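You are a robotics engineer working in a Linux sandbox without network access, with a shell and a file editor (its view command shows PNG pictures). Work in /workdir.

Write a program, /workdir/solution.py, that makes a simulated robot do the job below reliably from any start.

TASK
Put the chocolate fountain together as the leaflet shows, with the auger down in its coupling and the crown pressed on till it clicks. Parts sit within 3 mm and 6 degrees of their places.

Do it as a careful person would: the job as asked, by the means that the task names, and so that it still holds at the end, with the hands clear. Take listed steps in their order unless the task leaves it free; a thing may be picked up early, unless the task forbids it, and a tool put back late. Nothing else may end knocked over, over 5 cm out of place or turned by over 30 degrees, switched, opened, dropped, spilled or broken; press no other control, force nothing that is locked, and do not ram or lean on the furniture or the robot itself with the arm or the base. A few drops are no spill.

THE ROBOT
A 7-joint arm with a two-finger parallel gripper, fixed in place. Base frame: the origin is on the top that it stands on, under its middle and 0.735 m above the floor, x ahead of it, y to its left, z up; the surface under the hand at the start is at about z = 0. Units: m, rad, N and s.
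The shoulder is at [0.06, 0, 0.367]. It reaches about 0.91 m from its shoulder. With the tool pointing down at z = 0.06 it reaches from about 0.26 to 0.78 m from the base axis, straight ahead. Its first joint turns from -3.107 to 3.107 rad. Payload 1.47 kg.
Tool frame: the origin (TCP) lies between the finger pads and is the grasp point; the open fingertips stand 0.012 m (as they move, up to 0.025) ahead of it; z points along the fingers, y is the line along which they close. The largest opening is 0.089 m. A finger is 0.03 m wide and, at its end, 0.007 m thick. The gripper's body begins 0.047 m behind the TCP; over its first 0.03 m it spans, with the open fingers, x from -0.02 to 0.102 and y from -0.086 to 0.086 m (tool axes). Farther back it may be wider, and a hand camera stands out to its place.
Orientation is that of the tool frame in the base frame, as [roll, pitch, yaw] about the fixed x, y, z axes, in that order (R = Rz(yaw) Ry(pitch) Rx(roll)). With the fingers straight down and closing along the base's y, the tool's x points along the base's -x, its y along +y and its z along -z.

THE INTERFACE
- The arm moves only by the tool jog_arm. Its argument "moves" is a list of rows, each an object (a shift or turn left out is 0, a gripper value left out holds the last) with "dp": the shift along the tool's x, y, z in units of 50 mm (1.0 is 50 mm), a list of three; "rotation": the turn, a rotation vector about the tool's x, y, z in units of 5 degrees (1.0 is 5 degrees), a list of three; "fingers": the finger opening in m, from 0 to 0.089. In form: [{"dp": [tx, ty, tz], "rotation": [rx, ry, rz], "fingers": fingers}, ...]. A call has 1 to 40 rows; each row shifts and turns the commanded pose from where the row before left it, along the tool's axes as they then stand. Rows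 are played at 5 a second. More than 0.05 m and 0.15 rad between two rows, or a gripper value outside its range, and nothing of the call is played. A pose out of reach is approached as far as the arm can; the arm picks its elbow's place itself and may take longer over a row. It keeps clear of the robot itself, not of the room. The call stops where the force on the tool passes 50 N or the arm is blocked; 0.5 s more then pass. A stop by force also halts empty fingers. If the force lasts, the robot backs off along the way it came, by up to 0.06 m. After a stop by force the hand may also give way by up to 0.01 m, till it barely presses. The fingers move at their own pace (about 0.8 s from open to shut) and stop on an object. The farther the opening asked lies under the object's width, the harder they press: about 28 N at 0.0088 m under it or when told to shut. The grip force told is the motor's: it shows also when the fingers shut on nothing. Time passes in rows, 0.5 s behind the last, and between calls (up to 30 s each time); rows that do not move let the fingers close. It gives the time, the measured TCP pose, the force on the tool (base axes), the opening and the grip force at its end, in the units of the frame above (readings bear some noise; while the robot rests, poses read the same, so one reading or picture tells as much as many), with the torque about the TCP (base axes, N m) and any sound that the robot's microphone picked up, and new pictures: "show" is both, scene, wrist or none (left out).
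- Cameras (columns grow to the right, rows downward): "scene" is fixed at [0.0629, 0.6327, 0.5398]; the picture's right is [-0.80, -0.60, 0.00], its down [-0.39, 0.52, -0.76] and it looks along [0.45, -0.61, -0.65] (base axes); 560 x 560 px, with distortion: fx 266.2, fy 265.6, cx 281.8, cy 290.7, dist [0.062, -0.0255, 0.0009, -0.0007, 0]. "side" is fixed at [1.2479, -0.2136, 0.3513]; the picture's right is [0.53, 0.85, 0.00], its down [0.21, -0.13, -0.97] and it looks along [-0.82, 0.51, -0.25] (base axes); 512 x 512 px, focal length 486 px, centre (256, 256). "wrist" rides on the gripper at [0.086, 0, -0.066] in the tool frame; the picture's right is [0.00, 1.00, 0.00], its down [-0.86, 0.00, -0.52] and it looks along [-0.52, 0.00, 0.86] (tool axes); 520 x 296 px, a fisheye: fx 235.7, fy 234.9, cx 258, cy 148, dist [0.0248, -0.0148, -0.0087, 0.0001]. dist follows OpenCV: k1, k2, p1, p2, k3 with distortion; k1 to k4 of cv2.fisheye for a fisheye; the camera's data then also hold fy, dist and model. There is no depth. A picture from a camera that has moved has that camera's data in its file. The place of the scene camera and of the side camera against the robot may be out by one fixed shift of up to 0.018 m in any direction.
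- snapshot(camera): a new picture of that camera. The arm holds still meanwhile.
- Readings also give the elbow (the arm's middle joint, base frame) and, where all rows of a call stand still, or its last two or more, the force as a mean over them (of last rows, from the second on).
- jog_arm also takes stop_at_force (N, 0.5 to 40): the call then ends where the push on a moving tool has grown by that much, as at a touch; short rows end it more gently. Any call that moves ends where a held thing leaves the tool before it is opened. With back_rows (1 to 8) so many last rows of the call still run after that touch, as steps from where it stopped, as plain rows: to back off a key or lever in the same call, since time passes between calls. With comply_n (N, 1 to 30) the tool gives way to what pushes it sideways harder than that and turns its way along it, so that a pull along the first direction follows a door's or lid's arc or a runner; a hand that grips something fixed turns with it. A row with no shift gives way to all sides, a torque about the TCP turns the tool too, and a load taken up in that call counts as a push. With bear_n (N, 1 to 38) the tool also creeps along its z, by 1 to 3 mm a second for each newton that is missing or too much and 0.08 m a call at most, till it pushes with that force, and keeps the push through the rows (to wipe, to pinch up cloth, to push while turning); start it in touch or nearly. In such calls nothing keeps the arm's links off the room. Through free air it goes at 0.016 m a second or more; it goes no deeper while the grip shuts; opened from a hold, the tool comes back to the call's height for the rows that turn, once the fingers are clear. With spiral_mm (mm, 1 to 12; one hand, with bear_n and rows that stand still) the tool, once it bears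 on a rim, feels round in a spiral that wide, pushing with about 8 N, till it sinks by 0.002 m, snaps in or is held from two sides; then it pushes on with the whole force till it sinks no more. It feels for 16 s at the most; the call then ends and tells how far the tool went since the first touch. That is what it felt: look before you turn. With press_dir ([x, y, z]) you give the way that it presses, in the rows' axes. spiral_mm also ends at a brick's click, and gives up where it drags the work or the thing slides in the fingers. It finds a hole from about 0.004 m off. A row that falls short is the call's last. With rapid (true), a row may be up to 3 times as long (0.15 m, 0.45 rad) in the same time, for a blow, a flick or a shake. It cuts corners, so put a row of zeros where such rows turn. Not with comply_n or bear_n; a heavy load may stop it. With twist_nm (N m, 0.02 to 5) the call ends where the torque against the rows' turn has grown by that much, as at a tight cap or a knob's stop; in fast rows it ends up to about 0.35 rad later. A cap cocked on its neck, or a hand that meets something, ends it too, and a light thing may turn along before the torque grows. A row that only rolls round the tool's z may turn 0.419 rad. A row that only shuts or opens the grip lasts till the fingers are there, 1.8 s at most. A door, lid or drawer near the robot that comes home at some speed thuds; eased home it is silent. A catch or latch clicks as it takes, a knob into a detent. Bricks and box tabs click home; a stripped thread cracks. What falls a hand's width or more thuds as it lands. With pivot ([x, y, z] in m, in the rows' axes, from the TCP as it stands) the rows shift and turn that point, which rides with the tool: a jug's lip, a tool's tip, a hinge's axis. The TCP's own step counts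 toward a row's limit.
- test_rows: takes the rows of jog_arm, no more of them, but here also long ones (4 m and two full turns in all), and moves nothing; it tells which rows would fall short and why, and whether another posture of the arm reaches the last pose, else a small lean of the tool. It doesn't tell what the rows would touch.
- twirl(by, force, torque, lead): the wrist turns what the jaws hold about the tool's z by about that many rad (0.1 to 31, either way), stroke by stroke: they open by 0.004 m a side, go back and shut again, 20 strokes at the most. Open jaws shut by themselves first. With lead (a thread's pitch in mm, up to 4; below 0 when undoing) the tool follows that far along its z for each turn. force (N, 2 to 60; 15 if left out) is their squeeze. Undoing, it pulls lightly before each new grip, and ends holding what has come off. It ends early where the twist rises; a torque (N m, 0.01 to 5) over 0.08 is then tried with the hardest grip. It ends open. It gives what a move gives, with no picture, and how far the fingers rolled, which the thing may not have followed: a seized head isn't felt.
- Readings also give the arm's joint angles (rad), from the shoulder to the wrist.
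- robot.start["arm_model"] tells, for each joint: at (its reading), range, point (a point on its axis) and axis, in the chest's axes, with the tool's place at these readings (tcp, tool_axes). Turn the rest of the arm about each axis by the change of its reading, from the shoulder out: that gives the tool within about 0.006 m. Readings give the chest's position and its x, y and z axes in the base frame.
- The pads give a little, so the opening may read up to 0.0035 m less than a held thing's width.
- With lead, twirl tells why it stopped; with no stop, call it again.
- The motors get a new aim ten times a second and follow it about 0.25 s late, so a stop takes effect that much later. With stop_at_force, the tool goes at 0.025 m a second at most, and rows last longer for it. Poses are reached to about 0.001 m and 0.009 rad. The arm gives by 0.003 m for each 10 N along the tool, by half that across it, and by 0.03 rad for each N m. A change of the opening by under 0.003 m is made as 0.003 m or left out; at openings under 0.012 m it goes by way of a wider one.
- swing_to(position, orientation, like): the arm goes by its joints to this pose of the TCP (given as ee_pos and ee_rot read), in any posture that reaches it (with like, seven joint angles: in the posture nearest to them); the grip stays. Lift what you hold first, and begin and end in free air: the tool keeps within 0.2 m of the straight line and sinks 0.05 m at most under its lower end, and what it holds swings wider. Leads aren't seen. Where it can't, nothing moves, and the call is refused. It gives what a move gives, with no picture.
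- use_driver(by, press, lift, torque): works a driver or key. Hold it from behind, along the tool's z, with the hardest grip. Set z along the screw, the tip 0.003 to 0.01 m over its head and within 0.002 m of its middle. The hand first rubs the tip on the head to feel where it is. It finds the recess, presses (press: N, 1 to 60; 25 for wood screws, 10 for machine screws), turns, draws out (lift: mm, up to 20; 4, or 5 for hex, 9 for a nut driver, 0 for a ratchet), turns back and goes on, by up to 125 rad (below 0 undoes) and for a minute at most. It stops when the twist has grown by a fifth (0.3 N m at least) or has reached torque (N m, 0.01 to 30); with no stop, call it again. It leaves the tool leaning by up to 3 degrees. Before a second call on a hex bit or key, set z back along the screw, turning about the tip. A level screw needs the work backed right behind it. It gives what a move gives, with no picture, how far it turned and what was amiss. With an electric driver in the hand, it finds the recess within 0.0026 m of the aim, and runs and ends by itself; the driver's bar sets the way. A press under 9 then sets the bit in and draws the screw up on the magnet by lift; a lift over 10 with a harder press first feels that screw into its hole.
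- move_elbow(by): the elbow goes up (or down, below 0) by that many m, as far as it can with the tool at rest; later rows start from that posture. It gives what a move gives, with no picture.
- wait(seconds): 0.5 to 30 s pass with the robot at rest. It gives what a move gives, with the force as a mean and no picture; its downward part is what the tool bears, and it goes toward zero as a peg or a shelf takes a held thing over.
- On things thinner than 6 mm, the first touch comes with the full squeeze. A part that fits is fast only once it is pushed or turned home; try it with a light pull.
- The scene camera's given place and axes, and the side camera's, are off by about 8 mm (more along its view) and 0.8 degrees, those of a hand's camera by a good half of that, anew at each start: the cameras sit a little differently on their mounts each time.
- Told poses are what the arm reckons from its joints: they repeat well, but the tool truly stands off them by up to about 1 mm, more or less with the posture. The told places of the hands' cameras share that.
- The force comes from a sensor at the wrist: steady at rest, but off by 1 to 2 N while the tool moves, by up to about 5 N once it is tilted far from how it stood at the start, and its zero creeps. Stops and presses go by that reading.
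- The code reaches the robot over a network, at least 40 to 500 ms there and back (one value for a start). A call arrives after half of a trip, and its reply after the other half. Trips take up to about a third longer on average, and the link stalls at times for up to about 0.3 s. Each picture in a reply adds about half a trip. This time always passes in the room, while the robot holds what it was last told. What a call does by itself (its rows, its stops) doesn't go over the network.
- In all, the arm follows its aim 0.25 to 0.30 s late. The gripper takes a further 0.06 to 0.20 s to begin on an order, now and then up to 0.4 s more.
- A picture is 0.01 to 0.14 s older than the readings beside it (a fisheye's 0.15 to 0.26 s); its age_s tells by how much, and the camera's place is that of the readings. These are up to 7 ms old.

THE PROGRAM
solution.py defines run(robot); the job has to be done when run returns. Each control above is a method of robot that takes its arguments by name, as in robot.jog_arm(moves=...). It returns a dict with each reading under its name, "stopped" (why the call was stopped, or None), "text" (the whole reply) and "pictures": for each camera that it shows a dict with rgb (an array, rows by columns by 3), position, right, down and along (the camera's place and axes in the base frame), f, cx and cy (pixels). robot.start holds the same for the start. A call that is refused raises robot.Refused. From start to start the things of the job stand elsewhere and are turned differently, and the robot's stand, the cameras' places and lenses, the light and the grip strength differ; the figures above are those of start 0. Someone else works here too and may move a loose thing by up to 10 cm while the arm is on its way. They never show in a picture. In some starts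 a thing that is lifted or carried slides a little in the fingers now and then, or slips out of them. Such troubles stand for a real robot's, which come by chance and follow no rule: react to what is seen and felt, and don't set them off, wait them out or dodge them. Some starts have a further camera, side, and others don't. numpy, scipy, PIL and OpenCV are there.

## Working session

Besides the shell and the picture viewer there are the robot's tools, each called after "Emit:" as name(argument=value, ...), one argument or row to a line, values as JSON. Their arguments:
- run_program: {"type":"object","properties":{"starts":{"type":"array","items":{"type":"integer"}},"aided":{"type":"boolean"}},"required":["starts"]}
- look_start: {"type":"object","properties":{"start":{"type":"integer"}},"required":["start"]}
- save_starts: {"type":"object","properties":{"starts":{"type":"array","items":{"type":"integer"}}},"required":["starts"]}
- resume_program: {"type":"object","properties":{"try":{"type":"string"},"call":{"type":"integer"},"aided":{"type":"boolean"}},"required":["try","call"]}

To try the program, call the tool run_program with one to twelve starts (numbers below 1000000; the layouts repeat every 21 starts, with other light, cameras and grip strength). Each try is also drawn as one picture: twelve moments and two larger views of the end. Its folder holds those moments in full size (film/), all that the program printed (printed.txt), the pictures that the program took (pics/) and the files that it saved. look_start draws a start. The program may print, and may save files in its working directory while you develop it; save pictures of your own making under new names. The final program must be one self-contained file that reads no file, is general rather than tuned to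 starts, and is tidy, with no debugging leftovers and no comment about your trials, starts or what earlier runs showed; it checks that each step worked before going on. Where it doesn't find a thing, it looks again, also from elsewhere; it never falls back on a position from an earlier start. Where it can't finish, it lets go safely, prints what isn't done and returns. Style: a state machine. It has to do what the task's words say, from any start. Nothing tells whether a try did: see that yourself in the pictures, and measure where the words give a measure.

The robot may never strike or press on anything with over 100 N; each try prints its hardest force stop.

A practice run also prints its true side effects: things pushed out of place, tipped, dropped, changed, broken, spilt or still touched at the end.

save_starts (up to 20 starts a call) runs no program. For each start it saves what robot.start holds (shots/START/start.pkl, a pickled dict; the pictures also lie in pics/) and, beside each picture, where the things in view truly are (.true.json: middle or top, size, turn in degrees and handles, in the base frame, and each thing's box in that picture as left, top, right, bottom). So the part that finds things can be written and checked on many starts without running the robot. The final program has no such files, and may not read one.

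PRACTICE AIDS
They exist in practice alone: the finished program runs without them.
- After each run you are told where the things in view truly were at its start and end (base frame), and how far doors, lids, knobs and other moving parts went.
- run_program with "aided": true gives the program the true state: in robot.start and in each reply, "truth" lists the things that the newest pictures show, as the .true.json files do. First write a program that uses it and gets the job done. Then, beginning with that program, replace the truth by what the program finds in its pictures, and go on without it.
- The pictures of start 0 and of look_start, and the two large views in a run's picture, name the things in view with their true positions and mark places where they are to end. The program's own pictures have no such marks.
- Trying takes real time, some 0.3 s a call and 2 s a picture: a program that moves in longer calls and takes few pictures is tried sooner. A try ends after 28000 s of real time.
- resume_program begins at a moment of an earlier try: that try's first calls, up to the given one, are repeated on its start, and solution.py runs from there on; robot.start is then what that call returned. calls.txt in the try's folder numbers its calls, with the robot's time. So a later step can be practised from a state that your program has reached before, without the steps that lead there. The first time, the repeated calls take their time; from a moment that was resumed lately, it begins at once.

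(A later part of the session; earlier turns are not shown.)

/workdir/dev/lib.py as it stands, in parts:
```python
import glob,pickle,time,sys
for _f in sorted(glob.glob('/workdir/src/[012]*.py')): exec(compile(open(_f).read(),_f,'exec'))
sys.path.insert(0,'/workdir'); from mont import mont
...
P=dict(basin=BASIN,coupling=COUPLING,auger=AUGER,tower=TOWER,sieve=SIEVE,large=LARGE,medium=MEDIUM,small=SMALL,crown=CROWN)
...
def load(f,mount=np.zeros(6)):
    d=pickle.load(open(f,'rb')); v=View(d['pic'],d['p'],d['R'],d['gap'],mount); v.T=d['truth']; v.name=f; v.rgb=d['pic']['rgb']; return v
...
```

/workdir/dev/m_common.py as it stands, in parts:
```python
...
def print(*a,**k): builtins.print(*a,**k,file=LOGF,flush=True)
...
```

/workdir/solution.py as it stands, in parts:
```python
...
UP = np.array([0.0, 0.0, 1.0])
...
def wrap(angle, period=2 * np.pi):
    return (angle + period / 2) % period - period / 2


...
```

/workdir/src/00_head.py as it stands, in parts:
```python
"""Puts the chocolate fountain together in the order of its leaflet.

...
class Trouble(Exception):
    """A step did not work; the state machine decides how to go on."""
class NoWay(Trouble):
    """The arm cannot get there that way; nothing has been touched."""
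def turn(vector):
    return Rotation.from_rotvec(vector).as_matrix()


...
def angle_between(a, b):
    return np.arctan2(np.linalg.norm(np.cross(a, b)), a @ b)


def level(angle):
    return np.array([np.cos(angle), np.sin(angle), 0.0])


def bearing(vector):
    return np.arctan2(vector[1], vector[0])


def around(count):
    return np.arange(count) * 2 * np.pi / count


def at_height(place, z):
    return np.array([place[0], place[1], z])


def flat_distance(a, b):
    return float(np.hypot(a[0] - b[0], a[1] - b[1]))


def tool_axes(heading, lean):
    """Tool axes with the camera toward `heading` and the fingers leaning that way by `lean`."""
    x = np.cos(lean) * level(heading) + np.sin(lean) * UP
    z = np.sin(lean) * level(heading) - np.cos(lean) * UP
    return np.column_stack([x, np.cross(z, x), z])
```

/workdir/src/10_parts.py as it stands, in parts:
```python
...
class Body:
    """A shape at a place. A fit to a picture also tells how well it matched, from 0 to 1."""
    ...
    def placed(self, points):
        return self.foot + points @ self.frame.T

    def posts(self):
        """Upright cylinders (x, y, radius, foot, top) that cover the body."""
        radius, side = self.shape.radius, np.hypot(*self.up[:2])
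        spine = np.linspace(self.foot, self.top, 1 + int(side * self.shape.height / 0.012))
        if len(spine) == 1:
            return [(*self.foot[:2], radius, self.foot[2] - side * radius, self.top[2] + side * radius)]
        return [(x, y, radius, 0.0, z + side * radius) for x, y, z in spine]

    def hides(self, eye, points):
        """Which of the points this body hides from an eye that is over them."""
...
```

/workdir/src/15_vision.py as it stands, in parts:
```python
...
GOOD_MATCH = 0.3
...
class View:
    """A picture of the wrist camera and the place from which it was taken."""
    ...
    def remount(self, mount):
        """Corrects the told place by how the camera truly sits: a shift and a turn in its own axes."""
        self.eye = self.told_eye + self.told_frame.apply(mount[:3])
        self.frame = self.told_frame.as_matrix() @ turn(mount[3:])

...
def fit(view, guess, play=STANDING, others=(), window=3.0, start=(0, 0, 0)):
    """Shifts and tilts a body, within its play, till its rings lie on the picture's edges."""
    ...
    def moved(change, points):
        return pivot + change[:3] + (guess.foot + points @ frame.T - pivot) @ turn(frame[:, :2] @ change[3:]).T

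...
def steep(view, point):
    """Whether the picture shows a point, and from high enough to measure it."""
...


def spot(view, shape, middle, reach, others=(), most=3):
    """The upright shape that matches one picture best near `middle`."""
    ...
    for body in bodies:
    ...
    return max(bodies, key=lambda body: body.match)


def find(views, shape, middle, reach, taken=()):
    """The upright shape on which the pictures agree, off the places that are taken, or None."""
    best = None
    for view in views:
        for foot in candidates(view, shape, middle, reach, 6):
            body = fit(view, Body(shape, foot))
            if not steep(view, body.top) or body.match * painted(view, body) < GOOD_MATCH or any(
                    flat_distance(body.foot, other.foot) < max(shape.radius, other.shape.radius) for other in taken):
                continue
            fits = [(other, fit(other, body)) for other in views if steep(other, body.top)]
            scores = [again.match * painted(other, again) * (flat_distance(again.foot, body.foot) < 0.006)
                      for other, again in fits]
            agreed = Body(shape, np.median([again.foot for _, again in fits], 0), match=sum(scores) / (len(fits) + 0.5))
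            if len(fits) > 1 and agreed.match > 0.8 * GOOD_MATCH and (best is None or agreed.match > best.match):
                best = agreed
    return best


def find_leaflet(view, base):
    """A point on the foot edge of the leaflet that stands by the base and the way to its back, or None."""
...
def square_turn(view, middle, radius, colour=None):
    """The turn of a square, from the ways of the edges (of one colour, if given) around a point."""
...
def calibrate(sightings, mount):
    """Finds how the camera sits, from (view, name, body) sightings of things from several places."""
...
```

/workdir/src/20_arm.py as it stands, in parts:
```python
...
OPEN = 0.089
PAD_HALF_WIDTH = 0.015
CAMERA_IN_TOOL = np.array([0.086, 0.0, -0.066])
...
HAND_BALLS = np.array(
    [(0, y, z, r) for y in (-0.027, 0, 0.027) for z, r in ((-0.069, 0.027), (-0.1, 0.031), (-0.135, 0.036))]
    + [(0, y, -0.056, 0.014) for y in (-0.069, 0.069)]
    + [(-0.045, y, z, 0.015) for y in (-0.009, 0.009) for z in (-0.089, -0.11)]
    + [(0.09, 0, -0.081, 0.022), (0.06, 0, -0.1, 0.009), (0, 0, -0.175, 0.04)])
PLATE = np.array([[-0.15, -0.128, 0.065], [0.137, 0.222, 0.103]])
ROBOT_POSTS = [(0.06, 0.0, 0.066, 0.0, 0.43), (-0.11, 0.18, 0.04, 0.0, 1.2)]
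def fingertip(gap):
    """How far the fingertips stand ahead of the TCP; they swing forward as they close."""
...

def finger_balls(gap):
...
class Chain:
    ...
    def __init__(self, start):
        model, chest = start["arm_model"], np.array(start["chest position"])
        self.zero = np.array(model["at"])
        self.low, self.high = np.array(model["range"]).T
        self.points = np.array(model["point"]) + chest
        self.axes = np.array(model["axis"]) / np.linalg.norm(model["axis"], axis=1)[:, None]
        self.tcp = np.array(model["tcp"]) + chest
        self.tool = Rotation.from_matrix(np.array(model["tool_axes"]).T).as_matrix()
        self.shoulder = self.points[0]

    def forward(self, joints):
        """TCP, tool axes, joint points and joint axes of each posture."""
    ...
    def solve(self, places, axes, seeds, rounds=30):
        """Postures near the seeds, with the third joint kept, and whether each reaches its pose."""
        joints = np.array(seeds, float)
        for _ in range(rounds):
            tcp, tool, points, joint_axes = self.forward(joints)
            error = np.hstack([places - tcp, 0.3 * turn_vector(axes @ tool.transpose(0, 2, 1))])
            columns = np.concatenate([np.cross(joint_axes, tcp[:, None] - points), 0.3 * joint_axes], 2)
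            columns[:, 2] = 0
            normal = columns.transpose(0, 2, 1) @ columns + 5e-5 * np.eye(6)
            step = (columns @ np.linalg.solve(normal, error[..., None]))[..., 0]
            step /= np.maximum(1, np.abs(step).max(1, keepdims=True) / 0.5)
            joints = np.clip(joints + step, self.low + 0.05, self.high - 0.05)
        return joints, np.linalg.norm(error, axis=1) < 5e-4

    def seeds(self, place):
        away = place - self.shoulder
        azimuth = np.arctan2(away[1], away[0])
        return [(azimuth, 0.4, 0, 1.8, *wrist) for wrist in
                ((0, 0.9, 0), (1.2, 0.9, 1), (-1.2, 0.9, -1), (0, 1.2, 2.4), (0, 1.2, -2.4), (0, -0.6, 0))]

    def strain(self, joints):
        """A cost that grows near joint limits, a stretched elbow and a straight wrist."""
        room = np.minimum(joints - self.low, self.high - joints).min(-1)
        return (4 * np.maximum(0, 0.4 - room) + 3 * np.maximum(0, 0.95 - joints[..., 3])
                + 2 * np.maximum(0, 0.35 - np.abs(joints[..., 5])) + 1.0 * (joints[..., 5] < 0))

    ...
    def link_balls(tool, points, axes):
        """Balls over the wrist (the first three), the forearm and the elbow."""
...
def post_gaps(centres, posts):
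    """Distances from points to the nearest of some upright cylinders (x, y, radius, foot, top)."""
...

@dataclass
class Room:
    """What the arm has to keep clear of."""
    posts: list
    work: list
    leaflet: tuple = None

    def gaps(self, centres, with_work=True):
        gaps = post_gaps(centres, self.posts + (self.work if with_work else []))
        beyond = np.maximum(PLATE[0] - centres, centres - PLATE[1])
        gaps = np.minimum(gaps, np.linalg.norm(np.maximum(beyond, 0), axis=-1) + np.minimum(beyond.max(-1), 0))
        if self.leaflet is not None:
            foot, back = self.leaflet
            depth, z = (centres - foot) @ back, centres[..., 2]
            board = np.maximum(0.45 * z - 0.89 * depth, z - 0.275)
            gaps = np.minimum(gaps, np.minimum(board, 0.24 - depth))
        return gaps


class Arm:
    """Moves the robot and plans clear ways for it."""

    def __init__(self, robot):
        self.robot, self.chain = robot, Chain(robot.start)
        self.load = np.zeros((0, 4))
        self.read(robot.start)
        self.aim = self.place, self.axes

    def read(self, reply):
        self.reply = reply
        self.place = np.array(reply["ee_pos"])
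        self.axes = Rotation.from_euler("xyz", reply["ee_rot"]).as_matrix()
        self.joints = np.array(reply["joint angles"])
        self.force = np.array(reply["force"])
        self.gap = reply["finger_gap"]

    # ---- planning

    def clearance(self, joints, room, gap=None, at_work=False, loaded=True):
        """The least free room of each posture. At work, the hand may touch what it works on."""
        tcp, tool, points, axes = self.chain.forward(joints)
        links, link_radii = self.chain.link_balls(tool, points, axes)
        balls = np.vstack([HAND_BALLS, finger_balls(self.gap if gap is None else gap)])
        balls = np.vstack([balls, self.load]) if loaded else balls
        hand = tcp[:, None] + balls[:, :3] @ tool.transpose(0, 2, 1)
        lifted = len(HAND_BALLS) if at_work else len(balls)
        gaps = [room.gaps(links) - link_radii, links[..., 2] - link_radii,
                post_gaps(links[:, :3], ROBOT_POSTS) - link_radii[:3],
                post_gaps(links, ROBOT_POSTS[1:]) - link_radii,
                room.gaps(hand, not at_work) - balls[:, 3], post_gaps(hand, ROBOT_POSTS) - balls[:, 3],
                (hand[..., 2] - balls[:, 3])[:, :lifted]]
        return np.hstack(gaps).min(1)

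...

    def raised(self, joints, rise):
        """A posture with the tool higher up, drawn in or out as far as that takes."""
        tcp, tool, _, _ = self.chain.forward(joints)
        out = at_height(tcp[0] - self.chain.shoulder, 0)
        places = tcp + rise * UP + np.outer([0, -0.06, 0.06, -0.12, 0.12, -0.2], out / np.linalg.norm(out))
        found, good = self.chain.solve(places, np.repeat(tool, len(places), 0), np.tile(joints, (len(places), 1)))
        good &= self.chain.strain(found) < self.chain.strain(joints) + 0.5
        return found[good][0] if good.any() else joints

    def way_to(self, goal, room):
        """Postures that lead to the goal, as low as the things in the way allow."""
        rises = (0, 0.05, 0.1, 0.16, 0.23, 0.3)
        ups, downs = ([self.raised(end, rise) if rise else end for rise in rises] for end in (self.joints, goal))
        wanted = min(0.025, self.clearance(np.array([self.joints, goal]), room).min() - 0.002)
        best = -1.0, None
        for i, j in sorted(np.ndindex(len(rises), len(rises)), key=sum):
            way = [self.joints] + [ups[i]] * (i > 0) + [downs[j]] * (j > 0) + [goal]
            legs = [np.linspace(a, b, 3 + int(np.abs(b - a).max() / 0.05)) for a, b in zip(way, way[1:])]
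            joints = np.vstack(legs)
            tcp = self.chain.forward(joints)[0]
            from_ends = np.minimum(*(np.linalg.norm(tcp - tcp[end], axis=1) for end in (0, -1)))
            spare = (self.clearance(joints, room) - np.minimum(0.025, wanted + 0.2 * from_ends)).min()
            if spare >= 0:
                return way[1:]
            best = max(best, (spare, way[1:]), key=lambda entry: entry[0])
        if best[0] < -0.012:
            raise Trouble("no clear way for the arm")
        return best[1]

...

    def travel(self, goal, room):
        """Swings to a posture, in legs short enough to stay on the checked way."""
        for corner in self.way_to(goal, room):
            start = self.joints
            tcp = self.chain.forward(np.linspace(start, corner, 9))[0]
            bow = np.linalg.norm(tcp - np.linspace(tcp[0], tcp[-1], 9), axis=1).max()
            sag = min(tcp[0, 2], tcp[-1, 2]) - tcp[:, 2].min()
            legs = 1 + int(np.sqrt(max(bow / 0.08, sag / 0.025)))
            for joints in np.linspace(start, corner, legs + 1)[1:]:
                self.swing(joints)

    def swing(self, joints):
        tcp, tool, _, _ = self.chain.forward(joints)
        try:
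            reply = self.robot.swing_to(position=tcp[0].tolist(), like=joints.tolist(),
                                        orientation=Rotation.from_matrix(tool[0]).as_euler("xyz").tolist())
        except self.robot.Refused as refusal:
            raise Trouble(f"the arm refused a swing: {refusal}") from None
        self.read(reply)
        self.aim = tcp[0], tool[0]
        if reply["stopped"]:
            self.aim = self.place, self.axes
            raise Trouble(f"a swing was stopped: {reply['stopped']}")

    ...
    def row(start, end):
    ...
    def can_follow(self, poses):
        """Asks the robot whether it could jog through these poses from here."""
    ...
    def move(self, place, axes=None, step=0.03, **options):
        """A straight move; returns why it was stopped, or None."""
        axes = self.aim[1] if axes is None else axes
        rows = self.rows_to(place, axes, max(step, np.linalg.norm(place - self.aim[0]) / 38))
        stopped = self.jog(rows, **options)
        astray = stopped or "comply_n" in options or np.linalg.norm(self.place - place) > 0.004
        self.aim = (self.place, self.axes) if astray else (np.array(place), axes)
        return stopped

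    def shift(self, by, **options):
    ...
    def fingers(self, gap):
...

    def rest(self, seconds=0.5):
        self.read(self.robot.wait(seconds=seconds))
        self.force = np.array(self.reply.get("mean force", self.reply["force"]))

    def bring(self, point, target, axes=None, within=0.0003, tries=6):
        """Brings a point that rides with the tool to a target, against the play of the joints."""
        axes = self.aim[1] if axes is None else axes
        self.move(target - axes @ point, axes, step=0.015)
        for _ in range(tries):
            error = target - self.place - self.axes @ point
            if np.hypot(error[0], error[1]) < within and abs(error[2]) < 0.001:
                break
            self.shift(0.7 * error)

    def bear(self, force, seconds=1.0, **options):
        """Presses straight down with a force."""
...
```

```bash
cd /workdir; sed -i 's/agreed.match > 0.8 \* GOOD_MATCH/agreed.match > GOOD_MATCH/' src/15_vision.py
python3 - <<'E'
s=open('/workdir/src/20_arm.py').read()
s=s.replace('''        away = place - self.shoulder
        azimuth = np.arctan2(away[1], away[0])
        return [(azimuth, 0.4, 0, 1.8, *wrist) for wrist in
                ((0, 0.9, 0), (1.2, 0.9, 1), (-1.2, 0.9, -1), (0, 1.2, 2.4), (0, 1.2, -2.4), (0, -0.6, 0))]
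''','''        return [(bearing(place - self.shoulder), 0.4, 0, 1.8, *wrist) for wrist in
                ((0, 0.9, 0), (1.2, 0.9, 1), (-1.2, 0.9, -1), (0, 1.2, 2.4), (0, 1.2, -2.4))]
''')
s=s.replace('''                + 2 * np.maximum(0, 0.35 - np.abs(joints[..., 5])) + 1.0 * (joints[..., 5] < 0))''','''                + 2 * np.maximum(0, 0.45 - joints[..., 5]))''')
s=s.replace('''        self.low, self.high = np.array(model["range"]).T
''','''        self.low, self.high = np.array(model["range"]).T
        self.low[5] = 0.05  # The wrist always bends the same way, so that no move has to flip it.
''')
s=s.replace("self.low + 0.05, self.high - 0.05","self.low + 0.05, self.high - 0.05")
s=s.replace('''        room = np.minimum(joints - self.low, self.high - joints).min(-1)
        return (4 * np.maximum(0, 0.4 - room) + 3 * np.maximum(0, 0.95 - joints[..., 3])
                + 2 * np.maximum(0, 0.45 - joints[..., 5]))''','''        room = np.minimum(joints - self.low, self.high - joints).min(-1)
        return 4 * np.maximum(0, 0.4 - room) + 3 * np.maximum(0, 0.95 - joints[..., 3])''')
s=s.replace("near joint limits, a stretched elbow and a straight wrist.","near the joints' limits and with a stretched elbow.")
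s=s.replace("""        self.load = np.zeros((0, 4))
        self.read""","""        self.load, self.sounds = NO_LOAD, []
        self.read""")
s=s.replace("""        self.gap = reply["finger_gap"]
""","""        self.gap = reply["finger_gap"]
        self.sounds += [reply["heard"]] if "heard" in reply else []
""")
s=s.replace("PLATE = np","NO_LOAD = np.zeros((0, 4))\nPLATE = np")
a=s.index("    def clearance("); b=s.index("    def raised(")
s=s[:a]+'''    def clearance(self, joints, room, gap=None, load=None, at_work=False):
        """The least free room of each posture. At work, the hand may touch what it works on."""
        tcp, tool, points, axes = self.chain.forward(joints)
        links, link_radii = self.chain.link_balls(tool, points, axes)
        balls = np.vstack([HAND_BALLS, finger_balls(gap or self.gap), self.load if load is None else load])
        hand = tcp[:, None] + balls[:, :3] @ tool.transpose(0, 2, 1)
        lifted = len(HAND_BALLS) if at_work else len(balls)
        gaps = [room.gaps(links) - link_radii, links[..., 2] - link_radii,
                post_gaps(links[:, :3], ROBOT_POSTS) - link_radii[:3],
                post_gaps(links, ROBOT_POSTS[1:]) - link_radii,
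                room.gaps(hand, not at_work) - balls[:, 3], post_gaps(hand, ROBOT_POSTS) - balls[:, 3],
                (hand[..., 2] - balls[:, 3] - TRAY_RIM)[:, :lifted]]
        return np.hstack(gaps).min(1)

    def plans(self, routes, room, costs=0.0, **hand):
        """The ways to follow one of the routes (lists of tool poses), best first."""
        seeds = np.array([self.chain.seeds(route[0][0]) for route in routes])
        which = np.repeat(np.arange(len(routes)), seeds.shape[1])
        joints = seeds.reshape(-1, 7)
        cost = np.broadcast_to(costs, len(routes))[which].astype(float)
        free, strain, first = np.ones(len(which)), np.zeros(len(which)), None
        for stage in range(len(routes[0])):
            places = np.array([routes[k][stage][0] for k in which])
            axes = np.array([routes[k][stage][1] for k in which])
            before = joints
            joints, good = self.chain.solve(places, axes, joints, 15 if stage else 35)
            free = np.minimum(free, self.clearance(joints, room, **hand))
            strain = np.maximum(strain, self.chain.strain(joints))
            good &= free > 0.002
            if stage:
                good &= np.abs(joints - before).max(1) < 0.9
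            else:
                first = joints
            which, joints, cost, free, strain, first = (v[good] for v in (which, joints, cost, free, strain, first))
            if not len(which):
                return []
        cost += strain + 60 * np.maximum(0, 0.025 - free) + 0.06 * np.abs(first - self.joints).sum(1)
        plans = {}
        for k in np.argsort(cost):
            plans.setdefault((which[k], *np.round(first[k], 1)), Plan(cost[k], routes[which[k]], first[k]))
        return list(plans.values())

'''+s[b:]
s=s.replace('''class Arm:''','''@dataclass
class Plan:
    """A route of tool poses and the posture in which it begins."""
    cost: float
    route: list
    joints: np.ndarray


class Arm:''')
s=s.replace('raise Trouble("no clear way for the arm")','raise NoWay("there is no clear way for the arm")')
s=s.replace('raise Trouble(f"the arm refused a swing: {refusal}") from None','raise NoWay(f"the arm refused a swing: {refusal}") from None')
s=s.replace('''    def travel(self''','''    def begin(self, plans, room):
        """Goes to the beginning of the first plan that the robot can carry out, and returns that plan."""
        for plan in plans[:8]:
            try:
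                self.travel(plan.joints, room)
            except NoWay:
                continue
            if len(plan.route) == 1 or self.can_follow(plan.route[1:]):
                return plan
        raise NoWay("the arm has no posture for it")

    def travel(self''')
s=s.replace('''        astray = stopped or "comply_n" in options or np.linalg.norm(self.place - place) > 0.004
        self.aim = (self.place, self.axes) if astray else (np.array(place), axes)
        return stopped
''','''        if not stopped and np.linalg.norm(self.place - place) > 0.005:
            stopped = "it fell short"
        self.aim = (self.place, self.axes) if stopped else (np.array(place), axes)
        return stopped

    def go(self, place, axes=None, **options):
        """A straight move through free air."""
        stopped = self.move(place, axes, **options)
        if stopped:
            raise Trouble(f"a move was stopped: {stopped}")
''')
s=s.replace('''    def rest(self, seconds=0.5):
        self.read(self.robot.wait(seconds=seconds))
        self.force = np.array(self.reply.get("mean force", self.reply["force"]))
''','''    def rest(self, seconds=0.5):
        self.read(self.robot.wait(seconds=seconds))
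''')
s=s.replace('''        self.force = np.array(reply["force"])
''','')
s=s.replace("within=0.0003, tries=6","within=0.0004, tries=3").replace("self.move(target - axes @ point, axes, step=0.015)","self.go(target - axes @ point, axes, step=0.015)").replace("self.shift(0.7 * error)","self.go(self.aim[0] + 0.7 * error)")
open('/workdir/src/20_arm.py','w').write(s)
E
cat > src/30_job.py <<'E'


# ---------------------------------------------------------------- the job

LOOKING_DOWN = np.radians(31)
SURVEY_SPOTS = [(0.38, -0.07), (0.35, -0.33), (0.45, 0.22), (0.55, -0.15)]
IN_FINGERS = (0.0004, 0.0004, 0.004, 0.03, 0.03)
ON_AXIS = (0.0007, 0.0007, 0.008, 0.02, 0.02)
TWISTS = np.radians([0, 7, -7, 16, -16, 28, -28, 42])
MOST_SETBACKS = 8


@dataclass
class Hold:
    """How a part sits in the fingers: its foot and its axes (z up, x along its square) in tool axes."""
    part: Part
    foot: np.ndarray
    frame: np.ndarray

    @classmethod
    def planned(cls, part, lean):
        """The hold in which the lowest corner of the leaning pads is at the part's grip depth."""
        frame, slope = tool_axes(0, lean).T, np.tan(abs(lean)) + 1e-6
        inward = np.clip(0.002 * (1 / slope - slope), -0.004, PAD_HALF_WIDTH)
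        side = 1 if lean >= 0 else -1
        grip = np.array([-side * PAD_HALF_WIDTH, 0, fingertip(part.width)]) + side * inward * frame[:, 0]
        return cls(part, grip - (part.shape.height - part.depth) * frame[:, 2], frame)

    def tool_pose(self, foot, frame):
        axes = frame @ self.frame.T
        return foot - axes @ self.foot, axes

    def body(self, place, axes):
        return Body(self.part.shape, place + axes @ self.foot, axes @ self.frame[:, 2])

    def balls(self):
        shape, size = self.part.shape, min(0.012, self.part.shape.radius)
        heights = np.linspace(size, shape.height - size, 2 + int(shape.height / 0.03))
        centres = np.array([(shape.radius - size) * level(a) + z * UP for z in heights for a in around(16)])
        return np.column_stack([self.foot + centres @ self.frame.T, np.full(len(centres), size + 0.001)])


class Job:
    """The state machine. Each state is a method that returns the next state.

    survey -> see_fountain -> grasp -> carry -> seat -> inspect -> grasp ... -> press_crown -> finish.
    A state that fails raises Trouble; `recover` then leads through put_back, review or search to a new grasp.
    """

    def __init__(self, robot):
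        self.robot, self.arm = robot, Arm(robot)
        self.mount, self.sightings = np.zeros(6), []
        self.axis, self.shaft_turn, self.leaflet = None, 0.0, None
        self.loose, self.home = {}, None
        self.fitted, self.clicked = 0, False
        self.hold, self.way_out = None, None
        self.setbacks = 0

    def run(self):
        state = self.survey
        while state:
            try:
                state = state()
            except (Trouble, self.robot.Refused) as trouble:
                print(f"{state.__name__}, {self.part.name}: {trouble}")
                state = None if state == self.finish else self.recover(state)

    # ---- what is known

    @property
    def part(self):
        return LEAFLET_ORDER[min(self.fitted, len(LEAFLET_ORDER) - 1)]

    @property
    def fountain(self):
        return Body(FOUNTAINS[self.fitted], self.axis)

    @property
    def held(self):
        return self.hold.body(self.arm.place, self.arm.axes)

    def others(self):
        return [body for name, body in self.loose.items() if name != self.part.name]

    def room(self, work=None):
        """The things on the table; `work` is the part or the fountain that the hand may come close to."""
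        layers = [Body(part.shape, self.axis + part.seat * UP) for part in LEAFLET_ORDER[:self.fitted]]
        fountain = [(*self.axis[:2], 0.085, 0.0, 0.06), (*self.axis[:2], 0.063, 0.0, 0.076), (*self.axis[:2], 0.008, 0.0, 0.1)]
        fountain += [post for body in layers for post in body.posts()]
        own = self.loose[self.part.name].posts() if self.part.name in self.loose and not self.hold else []
        rest = [post for body in self.others() for post in body.posts()]
        if work == "fountain":
            return Room(rest, fountain + own, self.leaflet)
        on_fountain = own and flat_distance(own[0], self.axis) < 0.06
        return Room(rest, fountain + own, self.leaflet) if on_fountain else Room(rest + fountain, own, self.leaflet)

    def gripping(self):
        return abs(self.arm.gap - self.part.width) < 0.006

    def check_grip(self):
        if not self.gripping():
            raise Trouble("it is not in the fingers")

    # ---- looking

    def picture(self):
        self.arm.rest()
        picture = self.robot.snapshot(camera="wrist")["pictures"]["wrist"]
        return View(picture, self.arm.place, self.arm.axes, self.arm.gap, self.mount)

    def look(self, target, distance, room, facing=None, unlike=()):
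        """A picture from over a target, if possible facing one way, and turned against some other pictures."""
        routes, costs = [], []
        for slant in np.radians([0, 15, 30]):
            for heading in around(16) + (facing or 0.0):
                axes = tool_axes(heading, LOOKING_DOWN + slant)
                eye = target + distance * (UP - np.tan(slant + 0.12) * level(heading))
                routes.append([(eye - axes @ CAMERA_IN_TOOL, axes)])
                alike = sum(max(0, 1 + np.cos(heading - bearing(view.axes[:, 0]))) for view in unlike)
                costs.append(3 * slant + 0.3 * alike + (0 if facing is None else 2 * abs(wrap(heading - facing, np.pi))))
        if self.arm.gap < OPEN - 0.004:
            self.arm.fingers(OPEN)
        self.arm.begin(self.arm.plans(routes, room, costs), room)
        return self.picture()

    def look_twice(self, target, distance):
        first = self.look(target + 0.03 * UP, distance, self.room())
        return [first, self.look(target + 0.03 * UP, distance + 0.06, self.room(), unlike=[first] * 2)]

    def learn_mount(self, views, bodies):
        """Works out how the camera sits from the places at which these pictures show the same things."""
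        for reach in (0.016, 0.005):
            found = [(view, name, spot(view, body.shape, body.foot, reach, most=1))
                     for view in views for name, body in bodies.items() if steep(view, body.top)]
            self.sightings = [entry for entry in found if entry[2].match > 0.4]
            if len(self.sightings) < 8:
                raise Trouble("too few things show clearly")
            self.mount = calibrate(self.sightings, self.mount)
            for view in views:
                view.remount(self.mount)

    def name_parts(self, views, reach):
        """Finds the loose parts that are still missing, the big ones first."""
        for part in sorted(LEAFLET_ORDER[self.fitted:], key=lambda part: -part.shape.radius):
            if part.name not in self.loose:
                body = find(views, part.shape, self.axis + TRAY_FLOOR * UP, reach, [self.fountain, *self.loose.values()])
                self.loose.update({part.name: body} if body else {})

    # ---- states: finding things

    def survey(self):
        """Finds the base, the leaflet and the parts from above."""
        high, low = (Room([(0.45, 0.0, 1.2, -1.0, top)], []) for top in (0.29, 0.18))
        self.arm.shift(max(0.0, 0.4 - self.arm.place[2]) * UP)
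        for x, y in SURVEY_SPOTS:
            first = self.look(np.array([x, y, 0.0]), 0.62, high, facing=0.0)
            base = spot(first, BASE, np.array([x, y, 0.0]), 0.5)
            if base.match > GOOD_MATCH:
                break
        else:
            raise Trouble("the base is not to be seen")
        self.axis, views = at_height(base.foot, 0), [first]
        leaflet = find_leaflet(first, self.axis)
        for _ in range(2):
            views.append(self.look(self.axis, 0.5, high, facing=leaflet and bearing(leaflet[1])))
            faced, leaflet = leaflet, find_leaflet(views[-1], self.axis) or leaflet
            if faced:
                break
        if leaflet is None:
            raise Trouble("the leaflet is not to be seen")
        self.leaflet = low.leaflet = leaflet
        trays = [self.axis + side * 0.26 * np.cross(leaflet[1], UP) - 0.02 * leaflet[1] for side in (-1, 1)]
        for tray in trays:
            views.append(self.look(tray, 0.37, low, unlike=views[1:]))
        rough = {"base": base}
        for part in (BASIN, LARGE, MEDIUM, SIEVE, SMALL, CROWN, COUPLING):
            seen = [spot(view, part.shape, self.axis + TRAY_FLOOR * UP, 0.45) for view in views[-2:]]
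            rough[part.name] = max(seen, key=lambda body: body.match)
        self.learn_mount(views, rough)
        self.loose = {}
        self.name_parts(views[1:], 0.5)
        for tray in trays * 2:
            if len(self.loose) < len(LEAFLET_ORDER) - self.fitted:
                views.append(self.look(tray, 0.42, low, unlike=views[2:]))
                self.name_parts(views[2:], 0.55)
        missing = [part.name for part in LEAFLET_ORDER[self.fitted:] if part.name not in self.loose]
        if missing:
            raise Trouble(f"not to be seen: {', '.join(missing)}")
        self.learn_mount(views, {"base": base, **self.loose})
        return self.see_fountain

    def see_fountain(self):
        """Measures where the fountain stands and how its shaft is turned."""
        shape, views, turns = FOUNTAINS[self.fitted], [], []
        for _ in range(4):
            view = self.look(self.fountain.top, 0.135, self.room(), unlike=views[-1:] * 2)
            body = spot(view, shape, self.axis, 0.015)
            if body.match < GOOD_MATCH or flat_distance(body.foot, self.axis) > 0.012:
                self.find_fountain()
                views, turns = [], []
                continue
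            self.axis = at_height(body.foot, 0)
            views.append(view)
            turns.append(square_turn(view, body.top, 0.0055 if self.fitted < 2 else 0.007))
            if len(views) == 2 or self.fitted > 2:
                self.shaft_turn = np.angle(np.exp(4j * np.array(turns)).sum()) / 4
                return self.next_step()
        raise Trouble("the fountain does not show clearly")

    def find_fountain(self):
        """Looks for the fountain from farther off, after it has been moved."""
        self.arm.shift(0.1 * UP)
        for distance in (0.36, 0.48):
            body = find(self.look_twice(self.axis, distance), FOUNTAINS[self.fitted], self.axis, distance / 2)
            if body:
                self.axis = at_height(body.foot, 0)
                return
        raise Trouble("the fountain is not to be seen")

    def search(self):
        """Looks for the part around its last known place, then along both trays."""
        last = self.loose.pop(self.part.name).foot if self.part.name in self.loose else self.axis
        along = np.cross(self.leaflet[1], UP)
        for middle in (at_height(last, 0), *(self.axis + way * along for way in (0, -0.28, 0.28))):
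            views = self.look_twice(middle, 0.3)
            body = find(views, self.part.shape, middle + TRAY_FLOOR * UP, 0.3, [self.fountain, *self.others()])
            if body:
                self.loose[self.part.name] = body
                return self.grasp
        raise Trouble("it is not to be seen")

    # ---- states: fitting a part

    def next_step(self):
        if self.fitted < len(LEAFLET_ORDER):
            return self.grasp if self.part.name in self.loose else self.search
        return self.finish if self.clicked else self.press_crown

    def seat_plans(self, hold):
        """Ways to look at the fountain past the held part, and to lower that onto its seat."""
        part, below = hold.part, self.fountain
        hover = self.axis + (part.entry + 0.028) * UP
        lead = below.placed(below.shape.points[below.shape.points[:, 2] >= min(below.shape.points[:, 2].max(), part.entry)])
        routes, offset = [], None
        for angle in self.shaft_turn + around(4) if part.square else around(24):
            frame = turn(angle * UP)
            place, axes = hold.tool_pose(hover, frame)
            ahead = np.cross(UP, axes[:, 1])
            if offset is None:
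                offsets = np.arange(-0.06, 0.031, 0.003)
                hidden = [Body(part.shape, hover + shift * ahead).hides(place + axes @ CAMERA_IN_TOOL + shift * ahead, lead)
                          for shift in offsets]
                offset = offsets[np.argmin(np.convolve(np.mean(hidden, 1), [1, 1, 1], "same")[1:-1]
                                           + 4 * np.abs(offsets[1:-1])) + 1]
            stops = [self.axis + z * UP for z in np.linspace(hover[2], part.seat, 3)]
            routes.append([hold.tool_pose(foot, frame) for foot in [hover + offset * ahead, *stops]])
        return self.arm.plans(routes, self.room("fountain"), gap=part.width, load=hold.balls(), at_work=True)

    def grasp_plans(self, body):
        """Ways to take the part, each with its hold, that leave a way to put it on the fountain."""
        part, plans = self.part, []
        for rank, lean in enumerate(np.radians(part.leans)):
            hold = Hold.planned(part, lean)
            onward = self.seat_plans(hold)
            if not onward:
                continue
            poses = [hold.tool_pose(body.foot, body.frame @ turn(angle * UP)) for angle in around(24)]
            routes = [[(place + (part.depth + 0.04) * UP, axes), (place, axes)] for place, axes in poses]
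            cost = 0.3 * rank + onward[0].cost + self.attempt_bias(len(routes))
            plans += [(plan, hold) for plan in
                      self.arm.plans(routes, self.room(), cost, gap=part.opening, at_work=True)[:4]]
        return sorted(plans, key=lambda entry: entry[0].cost)

    def attempt_bias(self, count):
        """A small cost on each heading that changes with every setback, so that a new try differs."""
        return 0.25 * min(self.setbacks, 1) * np.cos(around(count) + 2.4 * self.setbacks)

    def see_part(self, body, reach):
        view = self.picture()
        seen = spot(view, body.shape, body.foot, reach, most=2)
        if seen.match < 0.7 * GOOD_MATCH or flat_distance(seen.foot, body.foot) > 1.3 * reach:
            raise Trouble("it is not where it was")
        self.loose[self.part.name] = seen
        return view, seen

    def grasp(self):
        """Takes the part, looking at it before and after the fingers close, and lifts it."""
        part, arm, body = self.part, self.arm, self.loose[self.part.name]
        arm.fingers(part.opening)
        options = self.grasp_plans(body)
        plan = arm.begin([plan for plan, _ in options], self.room())
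        hold, axes = next(hold for option, hold in options if option is plan), plan.route[0][1]
        view, body = self.see_part(body, 0.01)
        square = square_turn(view, at_height(body.foot, TRAY_RIM), 0.15, "teal") if part is AUGER else 0.0
        self.way_out = (part.depth + 0.04) * UP
        arm.go(at_height(body.foot - axes @ hold.foot, arm.aim[0][2]), axes)
        arm.go(body.foot - axes @ hold.foot + 0.003 * UP, step=0.01, stop_at_force=7)
        view, body = self.see_part(body, 0.004)
        square = square_turn(view, body.top, 0.007) if part is COUPLING else square
        arm.bring(hold.foot, body.foot, within=0.001, tries=1)
        arm.fingers(part.width - 0.012)
        view = self.picture()
        self.check_grip()
        centred = body.foot - arm.axes[:, 1] * (arm.axes[:, 1] @ (body.top - arm.place))
        gripped = fit(view, Body(part.shape, centred), (0.001, 0.001, 1e-6, 1e-6, 1e-6))
        foot = gripped.foot if gripped.match > GOOD_MATCH else centred
        self.hold = Hold(part, arm.axes.T @ (foot - arm.place), arm.axes.T @ turn(square * UP))
        arm.load = self.hold.balls()
        if flat_distance(foot, self.axis) > 0.06:
            self.home = foot, square
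        return self.lift

    def way_clear_of_plate(self, foot):
        """The shortest level shift that takes a low part out from under the robot's plate."""
        radius, room = self.part.shape.radius, self.room()
        shifts = np.array([length * level(angle) for length in np.arange(0, 0.08, 0.005) for angle in around(16)])
        gaps = [room.gaps(at_height(foot, z) + shifts, with_work=False) - radius for z in (0.02, PLATE[:, 2].mean())]
        return shifts[np.argmax(np.minimum(np.min(gaps, 0), 0.012) - 0.1 * np.linalg.norm(shifts, axis=1))]

    def lift(self):
        """Lifts the part clear and checks how it sits in the fingers."""
        arm, foot = self.arm, self.held.foot
        if flat_distance(foot, self.axis) < 0.06:
            arm.go(arm.aim[0] + (self.part.entry + 0.02 - foot[2]) * UP, stop_at_force=15)
        else:
            if self.part.shape.height < PLATE[0, 2] and plate_gap(at_height(foot, 0.08)) < self.part.shape.radius + 0.008:
                arm.go(arm.aim[0] + 0.013 * UP)
                arm.go(arm.aim[0] + self.way_clear_of_plate(foot), step=0.015)
            arm.go(arm.aim[0] + (0.035 - self.held.foot[2]) * UP, step=0.012)
        self.way_out = None
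        if self.check_hold(self.picture()) and self.setbacks < 3:
            raise Trouble("it slid in the fingers")
        return self.carry

    def check_hold(self, view):
        """Measures the part in the fingers again; tells whether it has slid."""
        self.check_grip()
        before, arm = self.held, self.arm
        fits = [fit(view, before, IN_FINGERS, window=4, start=-drop * UP) for drop in (0, 0.004, 0.008)]
        body = max(fits, key=lambda body: body.match)
        if body.match < 0.7 * GOOD_MATCH or angle_between(body.up, before.up) > np.radians(4):
            raise Trouble("it has turned in the fingers")
        slid = body.top[2] < before.top[2] - 0.0028 or flat_distance(body.top, before.top) > 0.0015
        if slid:
            self.hold.foot = self.hold.foot + arm.axes.T @ (body.top - before.top)
        return slid

    def carry(self):
        """Takes the part over the fountain and looks at both."""
        plan = self.arm.begin(self.seat_plans(self.hold), self.room("fountain"))
        view = self.picture()
        self.check_hold(view)
        seen = fit(view, self.fountain, others=[self.held])
        if seen.match < 0.7 * GOOD_MATCH or flat_distance(seen.foot, self.axis) > 0.004:
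            seen = spot(view, self.fountain.shape, self.axis, 0.12, [self.held], most=8)
            if seen.match < GOOD_MATCH:
                raise Trouble("the fountain is not where it was")
        moved, self.axis = flat_distance(seen.foot, self.axis), at_height(seen.foot, 0)
        if moved > 0.01:
            return self.carry
        self.arm.go(*plan.route[1])
        return self.seat

    def lower(self, seat, entry, twists):
        """Lowers the held part onto a seat. Where it sticks, it feels for the hole and is turned a little."""
        arm, foot, start = self.arm, self.hold.foot, self.arm.aim[1]
        for twist in twists:
            arm.bring(foot, at_height(seat, entry + 0.005), turn(twist * UP) @ start)
            for _ in range(3):
                arm.shift((seat[2] - 0.003 - self.held.foot[2]) * UP, step=0.003, stop_at_force=4)
                self.check_grip()
                left = self.held.foot[2] - seat[2]
                if left < 0.005:
                    if left > 0.0015:
                        arm.bear(7)
                    return
                arm.bear(8, spiral_mm=3)
                self.check_grip()
                if self.held.foot[2] - seat[2] > left - 0.002:
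                    break
            arm.go(arm.aim[0] + (entry + 0.005 - self.held.foot[2]) * UP, stop_at_force=15)
        raise Trouble("it does not go down to its seat")

    def let_go(self):
        arm, part = self.arm, self.part
        self.loose[part.name] = Body(part.shape, self.held.foot)
        arm.fingers(part.width + 0.015)
        self.hold, arm.load = None, NO_LOAD
        self.way_out = -0.06 * arm.axes[:, 2] if part in (SIEVE, LARGE, MEDIUM, SMALL) else (part.depth + 0.03) * UP
        self.withdraw()

    def withdraw(self):
        way_out, self.way_out = self.way_out, None
        if way_out is not None:
            self.arm.shift(way_out, step=0.02)

    def seat(self):
        part = self.part
        self.arm.sounds.clear()
        self.lower(self.axis + part.seat * UP, part.entry, TWISTS if part.square else [0.0, 0.0])
        self.let_go()
        return self.inspect

    def seated(self, view, heights):
        """Fits the part on the fountain's axis, trying several heights; tells whether it is in its place."""
        part = self.part
        whole = fit(view, Body(FOUNTAINS[self.fitted + 1], self.axis))
        axis = at_height(whole.foot, 0) if whole.match > GOOD_MATCH else self.axis
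        fits = [fit(view, Body(part.shape, axis + z * UP), ON_AXIS, [Body(FOUNTAINS[self.fitted], axis)], window=4)
                for z in heights]
        body = max(fits, key=lambda body: body.match)
        if body.match < GOOD_MATCH:
            return None
        self.loose[part.name] = body
        if abs(body.foot[2] - part.seat) > 0.0055 or angle_between(body.up, UP) > np.radians(5):
            return False
        self.axis = axis
        if part is COUPLING:
            self.shaft_turn = square_turn(view, body.top, 0.007)
        del self.loose[part.name]
        self.fitted, self.setbacks = self.fitted + 1, 0
        return True

    def inspect(self):
        """Checks in a picture that the part sits where the leaflet shows it."""
        if self.seated(self.picture(), [self.part.seat, self.part.seat + 0.012]):
            return self.next_step()
        return self.review

    def press_crown(self):
        """Presses on the crown's rim with both fingertips, harder and harder, till it clicks."""
        arm, gap = self.arm, 0.047
        arm.fingers(gap)
        tips, crown = fingertip(gap) * UP, Body(CROWN.shape, self.axis + CROWN.seat * UP)
        routes = [[(crown.top + (fingertip(gap) + z) * UP, tool_axes(heading, 0)) for z in (0.035, -0.005)]
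                  for heading in around(12)]
        room = self.room("fountain")
        arm.begin(arm.plans(routes, room, self.attempt_bias(len(routes)), at_work=True), room)
        seen = fit(self.picture(), crown)
        if seen.match < GOOD_MATCH or flat_distance(seen.foot, self.axis) > 0.005:
            raise Trouble("the crown is not where it was")
        self.way_out = 0.04 * UP
        arm.bring(tips, seen.top + 0.007 * UP)
        if not arm.shift(-0.014 * UP, step=0.002, stop_at_force=3):
            raise Trouble("the fingers missed the crown")
        for force in (10, 18, 26, 32, 38):
            self.clicked = "snap" in arm.sounds
            if not self.clicked:
                arm.bear(force, 1.2)
        self.clicked = "snap" in arm.sounds
        if not self.clicked:
            raise Trouble("the crown did not click")
        self.withdraw()
        return self.see_fountain

    # ---- states: after a setback

    def recover(self, state):
        """Chooses how to go on after a state has failed."""
        self.setbacks += 1
        if self.setbacks > MOST_SETBACKS:
            return self.finish
        if self.hold and not self.gripping():
            self.loose[self.part.name] = Body(self.part.shape, at_height(self.held.foot, TRAY_FLOOR))
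            self.hold, self.arm.load, self.way_out = None, NO_LOAD, self.way_out if state == self.lift else 0.03 * UP
        if self.hold:
            return self.put_back
        if state == self.survey:
            return self.survey
        return self.back_off

    def back_off(self):
        """Opens the fingers, draws them away and looks at things anew."""
        self.arm.fingers(max(self.arm.gap, self.part.opening))
        self.withdraw()
        last = self.loose.get(self.part.name)
        if last is None:
            return self.see_fountain
        return self.review if flat_distance(last.foot, self.axis) < 0.13 else self.search

    def put_back(self):
        """Stands the held part where it came from, to take it anew."""
        part, arm, (home, square) = self.part, self.arm, self.home
        entry = SOCKET_TOP if part is AUGER else home[2] + 0.01
        away = flat_distance(self.held.foot, home) > 0.08
        if flat_distance(self.held.foot, self.axis) < 0.03:
            arm.go(arm.aim[0] + max(0.0, part.entry + 0.02 - self.held.foot[2]) * UP, stop_at_force=15)
        if part is not AUGER and plate_gap(at_height(home, 0.08)) < part.shape.radius + 0.008:
            home = home + self.way_clear_of_plate(home)
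        if away:
            angles = square + around(4) if part is AUGER else around(24)
            routes = [[self.hold.tool_pose(at_height(home, z), turn(angle * UP)) for z in (entry + 0.025, home[2])]
                      for angle in angles]
            arm.begin(arm.plans(routes, self.room(), at_work=True), self.room())
        if part is AUGER:
            self.lower(home, entry, TWISTS)
        else:
            arm.go(arm.aim[0] + at_height(home - self.held.foot, 0))
            arm.shift((home[2] - 0.004 - self.held.foot[2]) * UP, step=0.004, stop_at_force=4)
        self.let_go()
        self.loose[part.name].foot[2] = home[2]
        return self.see_fountain if away else self.grasp

    def review(self):
        """Looks whether the part is on the fountain: in its place, or stuck above it."""
        part, views = self.part, []
        heights = np.arange(part.seat, part.entry + 0.012, 0.006)
        for _ in range(2):
            views.append(self.look(self.axis + (part.entry + part.shape.height) * UP, 0.15, self.room(), unlike=views * 2))
            seated = self.seated(views[-1], heights)
            if seated:
                return self.next_step()
        return self.search if seated is None else self.grasp

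    def finish(self):
        """Lets go, takes the hand clear and tells how things stand."""
        undone = [part.name for part in LEAFLET_ORDER[self.fitted:]]
        if undone or not self.clicked:
            print("Not done:", ", ".join([f"the {name} is not fitted" for name in undone] or ["the crown has not clicked"]))
        else:
            print("The fountain is together and its crown has clicked.")
        if self.hold and self.gripping():
            self.arm.shift(-self.held.foot[2] * UP, step=0.005, stop_at_force=4)
            self.let_go()
        self.withdraw()
        self.arm.shift(0.04 * UP)


def run(robot):
    Job(robot).run()
E
python3 - <<'E'
s=open('/workdir/src/20_arm.py').read()
s=s.replace('''        beyond = np.maximum(PLATE[0] - centres, centres - PLATE[1])
        gaps = np.minimum(gaps, np.linalg.norm(np.maximum(beyond, 0), axis=-1) + np.minimum(beyond.max(-1), 0))
''','''        gaps = np.minimum(gaps, plate_gap(centres))
''')
s=s.replace('''@dataclass
class Room:''','''def plate_gap(centres):
    """Distances from points to the plate that the robot stands on, which overhangs the table."""
    beyond = np.maximum(PLATE[0] - centres, centres - PLATE[1])
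    return np.linalg.norm(np.maximum(beyond, 0), axis=-1) + np.minimum(beyond.max(-1), 0)


@dataclass
class Room:''')
open('/workdir/src/20_arm.py','w').write(s)
E
sed -i "s#src/\[012\]\*.py#src/*.py#" dev/lib.py
cat > dev/feas.py <<'E'
exec(open('dev/lib.py').read())
import json
NAMES={'chocolate fountain base':'base','fountain basin':'basin','drive coupling':'coupling','auger':'auger','fountain tower':'tower','lump sieve':'sieve','large tier':'large','medium tier':'medium','small tier':'small','fountain crown':'crown'}
class Fake:
    Refused=KeyError
    def __init__(s,st): s.start=st
for s in map(int,sys.argv[1:]):
    T={}
    for f in glob.glob(f'shots/{s}/pics/*.true.json')+glob.glob(f'shots/{s}/*.true.json')+glob.glob(f'shots/{s+21}/pics/*.true.json')+glob.glob(f'shots/{s+21}/*.true.json'):
        j=json.load(open(f)); j=j if isinstance(j,list) else j.get('things',j)
        for t in j:
            if t['name'] in NAMES: T.setdefault(NAMES[t['name']],t)
    J=Job(Fake(pickle.load(open(f'shots/{s}/start.pkl','rb')))); ft=lambda n:np.array([*T[n]['centre'][:2],T[n]['foot_top_z'][0]])
    J.axis=ft('base'); J.shaft_turn=np.radians(T['base']['yaw']); back=level(J.shaft_turn+np.pi/2); J.leaflet=(J.axis+0.175*back,back)
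    J.loose={p.name:Body(p.shape,ft(n)) for n,p in P.items() if n in T}; row=[]; t0=time.time()
    J.arm.joints=np.array([0,0,0,1.8,0,1.2,0.])
    for n,p in P.items():
        if n in T:
            o=J.grasp_plans(J.loose[p.name])
            if o:
                pl,h=o[0]; lean=np.degrees(np.arcsin(h.frame[0,2])); sp=J.seat_plans(h)[0]
                row.append('%s %.0f c%.1f(%.1f)'%(n[:3],lean,pl.cost,sp.cost)); J.arm.joints=sp.joints
            else: row.append(n[:3]+' NONE')
            del J.loose[p.name]
        J.fitted+=1
    print(s,'%.0fs'%(time.time()-t0),'|'.join(row),flush=True)
E
export OMP_NUM_THREADS=1 OPENBLAS_NUM_THREADS=1; python3 dev/feas.py 0 1 2 3 4 5 6 7 8 9 10 > /tmp/a & python3 dev/feas.py 11 12 13 14 15 16 17 18 19 20 > /tmp/b; wait; cat /tmp/a /tmp/b
```

```text
0 4s bas 15 c1.4(0.2)|cou 15 c1.0(0.1)|aug 30 c0.2(0.1)|tow 30 c0.1(0.1)|sie 63 c1.3(0.2)|lar 45 c0.2(0.0)|med 40 c1.2(0.0)|sma 35 c0.1(0.0)|cro 30 c0.9(0.0)
1 4s bas 30 c1.9(0.3)|cou NONE|aug 30 c0.3(0.1)|tow 30 c0.1(0.1)|sie 63 c1.7(0.2)|lar 45 c0.2(0.0)|med 40 c0.9(0.0)|sma 35 c0.5(0.0)|cro 30 c0.8(0.0)
2 4s bas 30 c1.5(0.3)|cou 15 c1.5(0.3)|aug 30 c0.4(0.2)|tow 30 c0.1(0.1)|sie 63 c1.5(0.4)|lar 45 c0.2(0.0)|med 40 c0.2(0.0)|sma 35 c0.1(0.0)|cro 30 c0.3(0.0)
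3 4s bas 15 c1.7(0.2)|cou NONE|aug 15 c0.5(0.1)|tow 30 c0.2(0.1)|sie 63 c1.9(0.6)|lar 45 c0.2(0.0)|med 40 c0.3(0.0)|sma 35 c0.5(0.0)|cro 30 c0.3(0.0)
4 4s bas 15 c1.4(0.2)|cou 15 c1.0(0.1)|aug 30 c0.2(0.1)|tow 30 c0.1(0.1)|sie 63 c1.3(0.2)|lar 45 c0.2(0.0)|med 40 c1.2(0.0)|sma 35 c0.1(0.0)|cro 30 c0.9(0.0)
5 4s bas 30 c0.5(0.2)|cou 30 c0.5(0.0)|aug 30 c0.2(0.0)|tow 30 c0.2(0.1)|sie NONE|lar 45 c1.0(0.0)|med 40 c1.2(0.0)|sma 20 c0.9(0.1)|cro -25 c2.9(0.2)
6 4s bas 30 c1.0(0.2)|cou 30 c0.3(0.1)|aug 30 c0.2(0.1)|tow 30 c0.2(0.1)|sie NONE|lar 45 c1.2(0.1)|med 40 c1.1(0.0)|sma 20 c1.1(0.1)|cro -25 c3.0(0.1)
7 4s bas 15 c1.6(0.2)|cou 15 c1.2(0.0)|aug 30 c0.2(0.1)|tow 30 c0.1(0.1)|sie 63 c1.3(0.1)|lar 45 c0.4(0.0)|med NONE|sma 35 c0.1(0.0)|cro 40 c2.9(0.0)
8 4s bas 30 c1.6(0.2)|cou 30 c1.9(0.1)|aug 30 c0.2(0.1)|tow 30 c0.1(0.1)|sie 63 c1.3(0.2)|lar 45 c0.2(0.0)|med 40 c1.1(0.0)|sma 35 c0.1(0.0)|cro 30 c0.8(0.0)
9 4s bas 30 c1.4(0.2)|cou 30 c1.2(0.0)|aug 30 c0.2(0.0)|tow 30 c0.2(0.1)|sie NONE|lar 45 c1.0(0.0)|med 40 c1.4(0.0)|sma 20 c1.1(0.1)|cro -25 c3.0(0.2)
10 4s bas 30 c1.5(0.3)|cou 30 c1.6(0.1)|aug 30 c0.3(0.1)|tow 30 c0.1(0.1)|sie 63 c1.5(0.4)|lar 45 c0.2(0.0)|med 40 c0.3(0.0)|sma 35 c0.1(0.0)|cro 30 c0.3(0.0)
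11 4s bas 15 c1.5(0.2)|cou NONE|aug 30 c0.3(0.1)|tow 30 c0.1(0.1)|sie 63 c1.6(0.1)|lar 45 c0.2(0.0)|med 40 c1.4(0.0)|sma 35 c0.5(0.0)|cro 30 c1.2(0.0)
12 4s bas 30 c1.0(0.2)|cou NONE|aug 30 c0.2(0.1)|tow 30 c0.2(0.1)|sie NONE|lar 45 c1.2(0.1)|med 40 c1.1(0.0)|sma 20 c1.1(0.1)|cro -25 c3.0(0.1)
13 4s bas 30 c1.0(0.2)|cou 30 c0.3(0.1)|aug 30 c0.2(0.1)|tow 30 c0.2(0.1)|sie NONE|lar 45 c1.2(0.1)|med 40 c1.1(0.0)|sma 20 c1.1(0.1)|cro -25 c3.0(0.1)
14 4s bas 40 c3.9(0.2)|cou 30 c0.5(0.0)|aug 30 c0.3(0.0)|tow 30 c0.2(0.1)|sie NONE|lar 45 c1.0(0.0)|med 40 c1.4(0.0)|sma 20 c1.1(0.1)|cro -25 c3.0(0.2)
15 4s bas 30 c1.0(0.2)|cou 30 c0.7(0.1)|aug 30 c0.2(0.1)|tow 30 c0.2(0.1)|sie NONE|lar 45 c1.2(0.1)|med 40 c1.1(0.0)|sma 20 c1.1(0.1)|cro -25 c3.0(0.1)
16 4s bas 15 c1.7(0.2)|cou 15 c1.6(0.1)|aug 30 c0.3(0.1)|tow 30 c0.1(0.1)|sie 63 c1.6(0.1)|lar 45 c0.2(0.0)|med 40 c1.4(0.0)|sma 35 c0.5(0.0)|cro 30 c0.7(0.0)
17 4s bas 30 c1.5(0.2)|cou 30 c1.3(0.1)|aug 30 c0.2(0.1)|tow 30 c0.1(0.1)|sie 63 c1.3(0.2)|lar 45 c0.2(0.0)|med 40 c1.1(0.0)|sma 35 c0.1(0.0)|cro 30 c0.7(0.0)
18 4s bas 30 c1.6(0.2)|cou NONE|aug 30 c0.3(0.1)|tow 30 c0.2(0.1)|sie NONE|lar 45 c1.2(0.1)|med 40 c1.1(0.0)|sma 20 c1.1(0.1)|cro -25 c3.0(0.1)
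19 4s bas 15 c1.5(0.2)|cou 15 c1.5(0.1)|aug 30 c0.2(0.1)|tow 30 c0.1(0.1)|sie 63 c1.6(0.1)|lar 45 c0.2(0.0)|med 40 c1.2(0.0)|sma 35 c0.5(0.0)|cro 30 c0.9(0.0)
20 4s bas 15 c1.4(0.2)|cou 30 c1.4(0.1)|aug 30 c0.2(0.1)|tow 30 c0.1(0.1)|sie 63 c1.3(0.2)|lar 45 c0.2(0.0)|med 40 c1.2(0.0)|sma 35 c0.1(0.0)|cro 30 c0.9(0.0)
```

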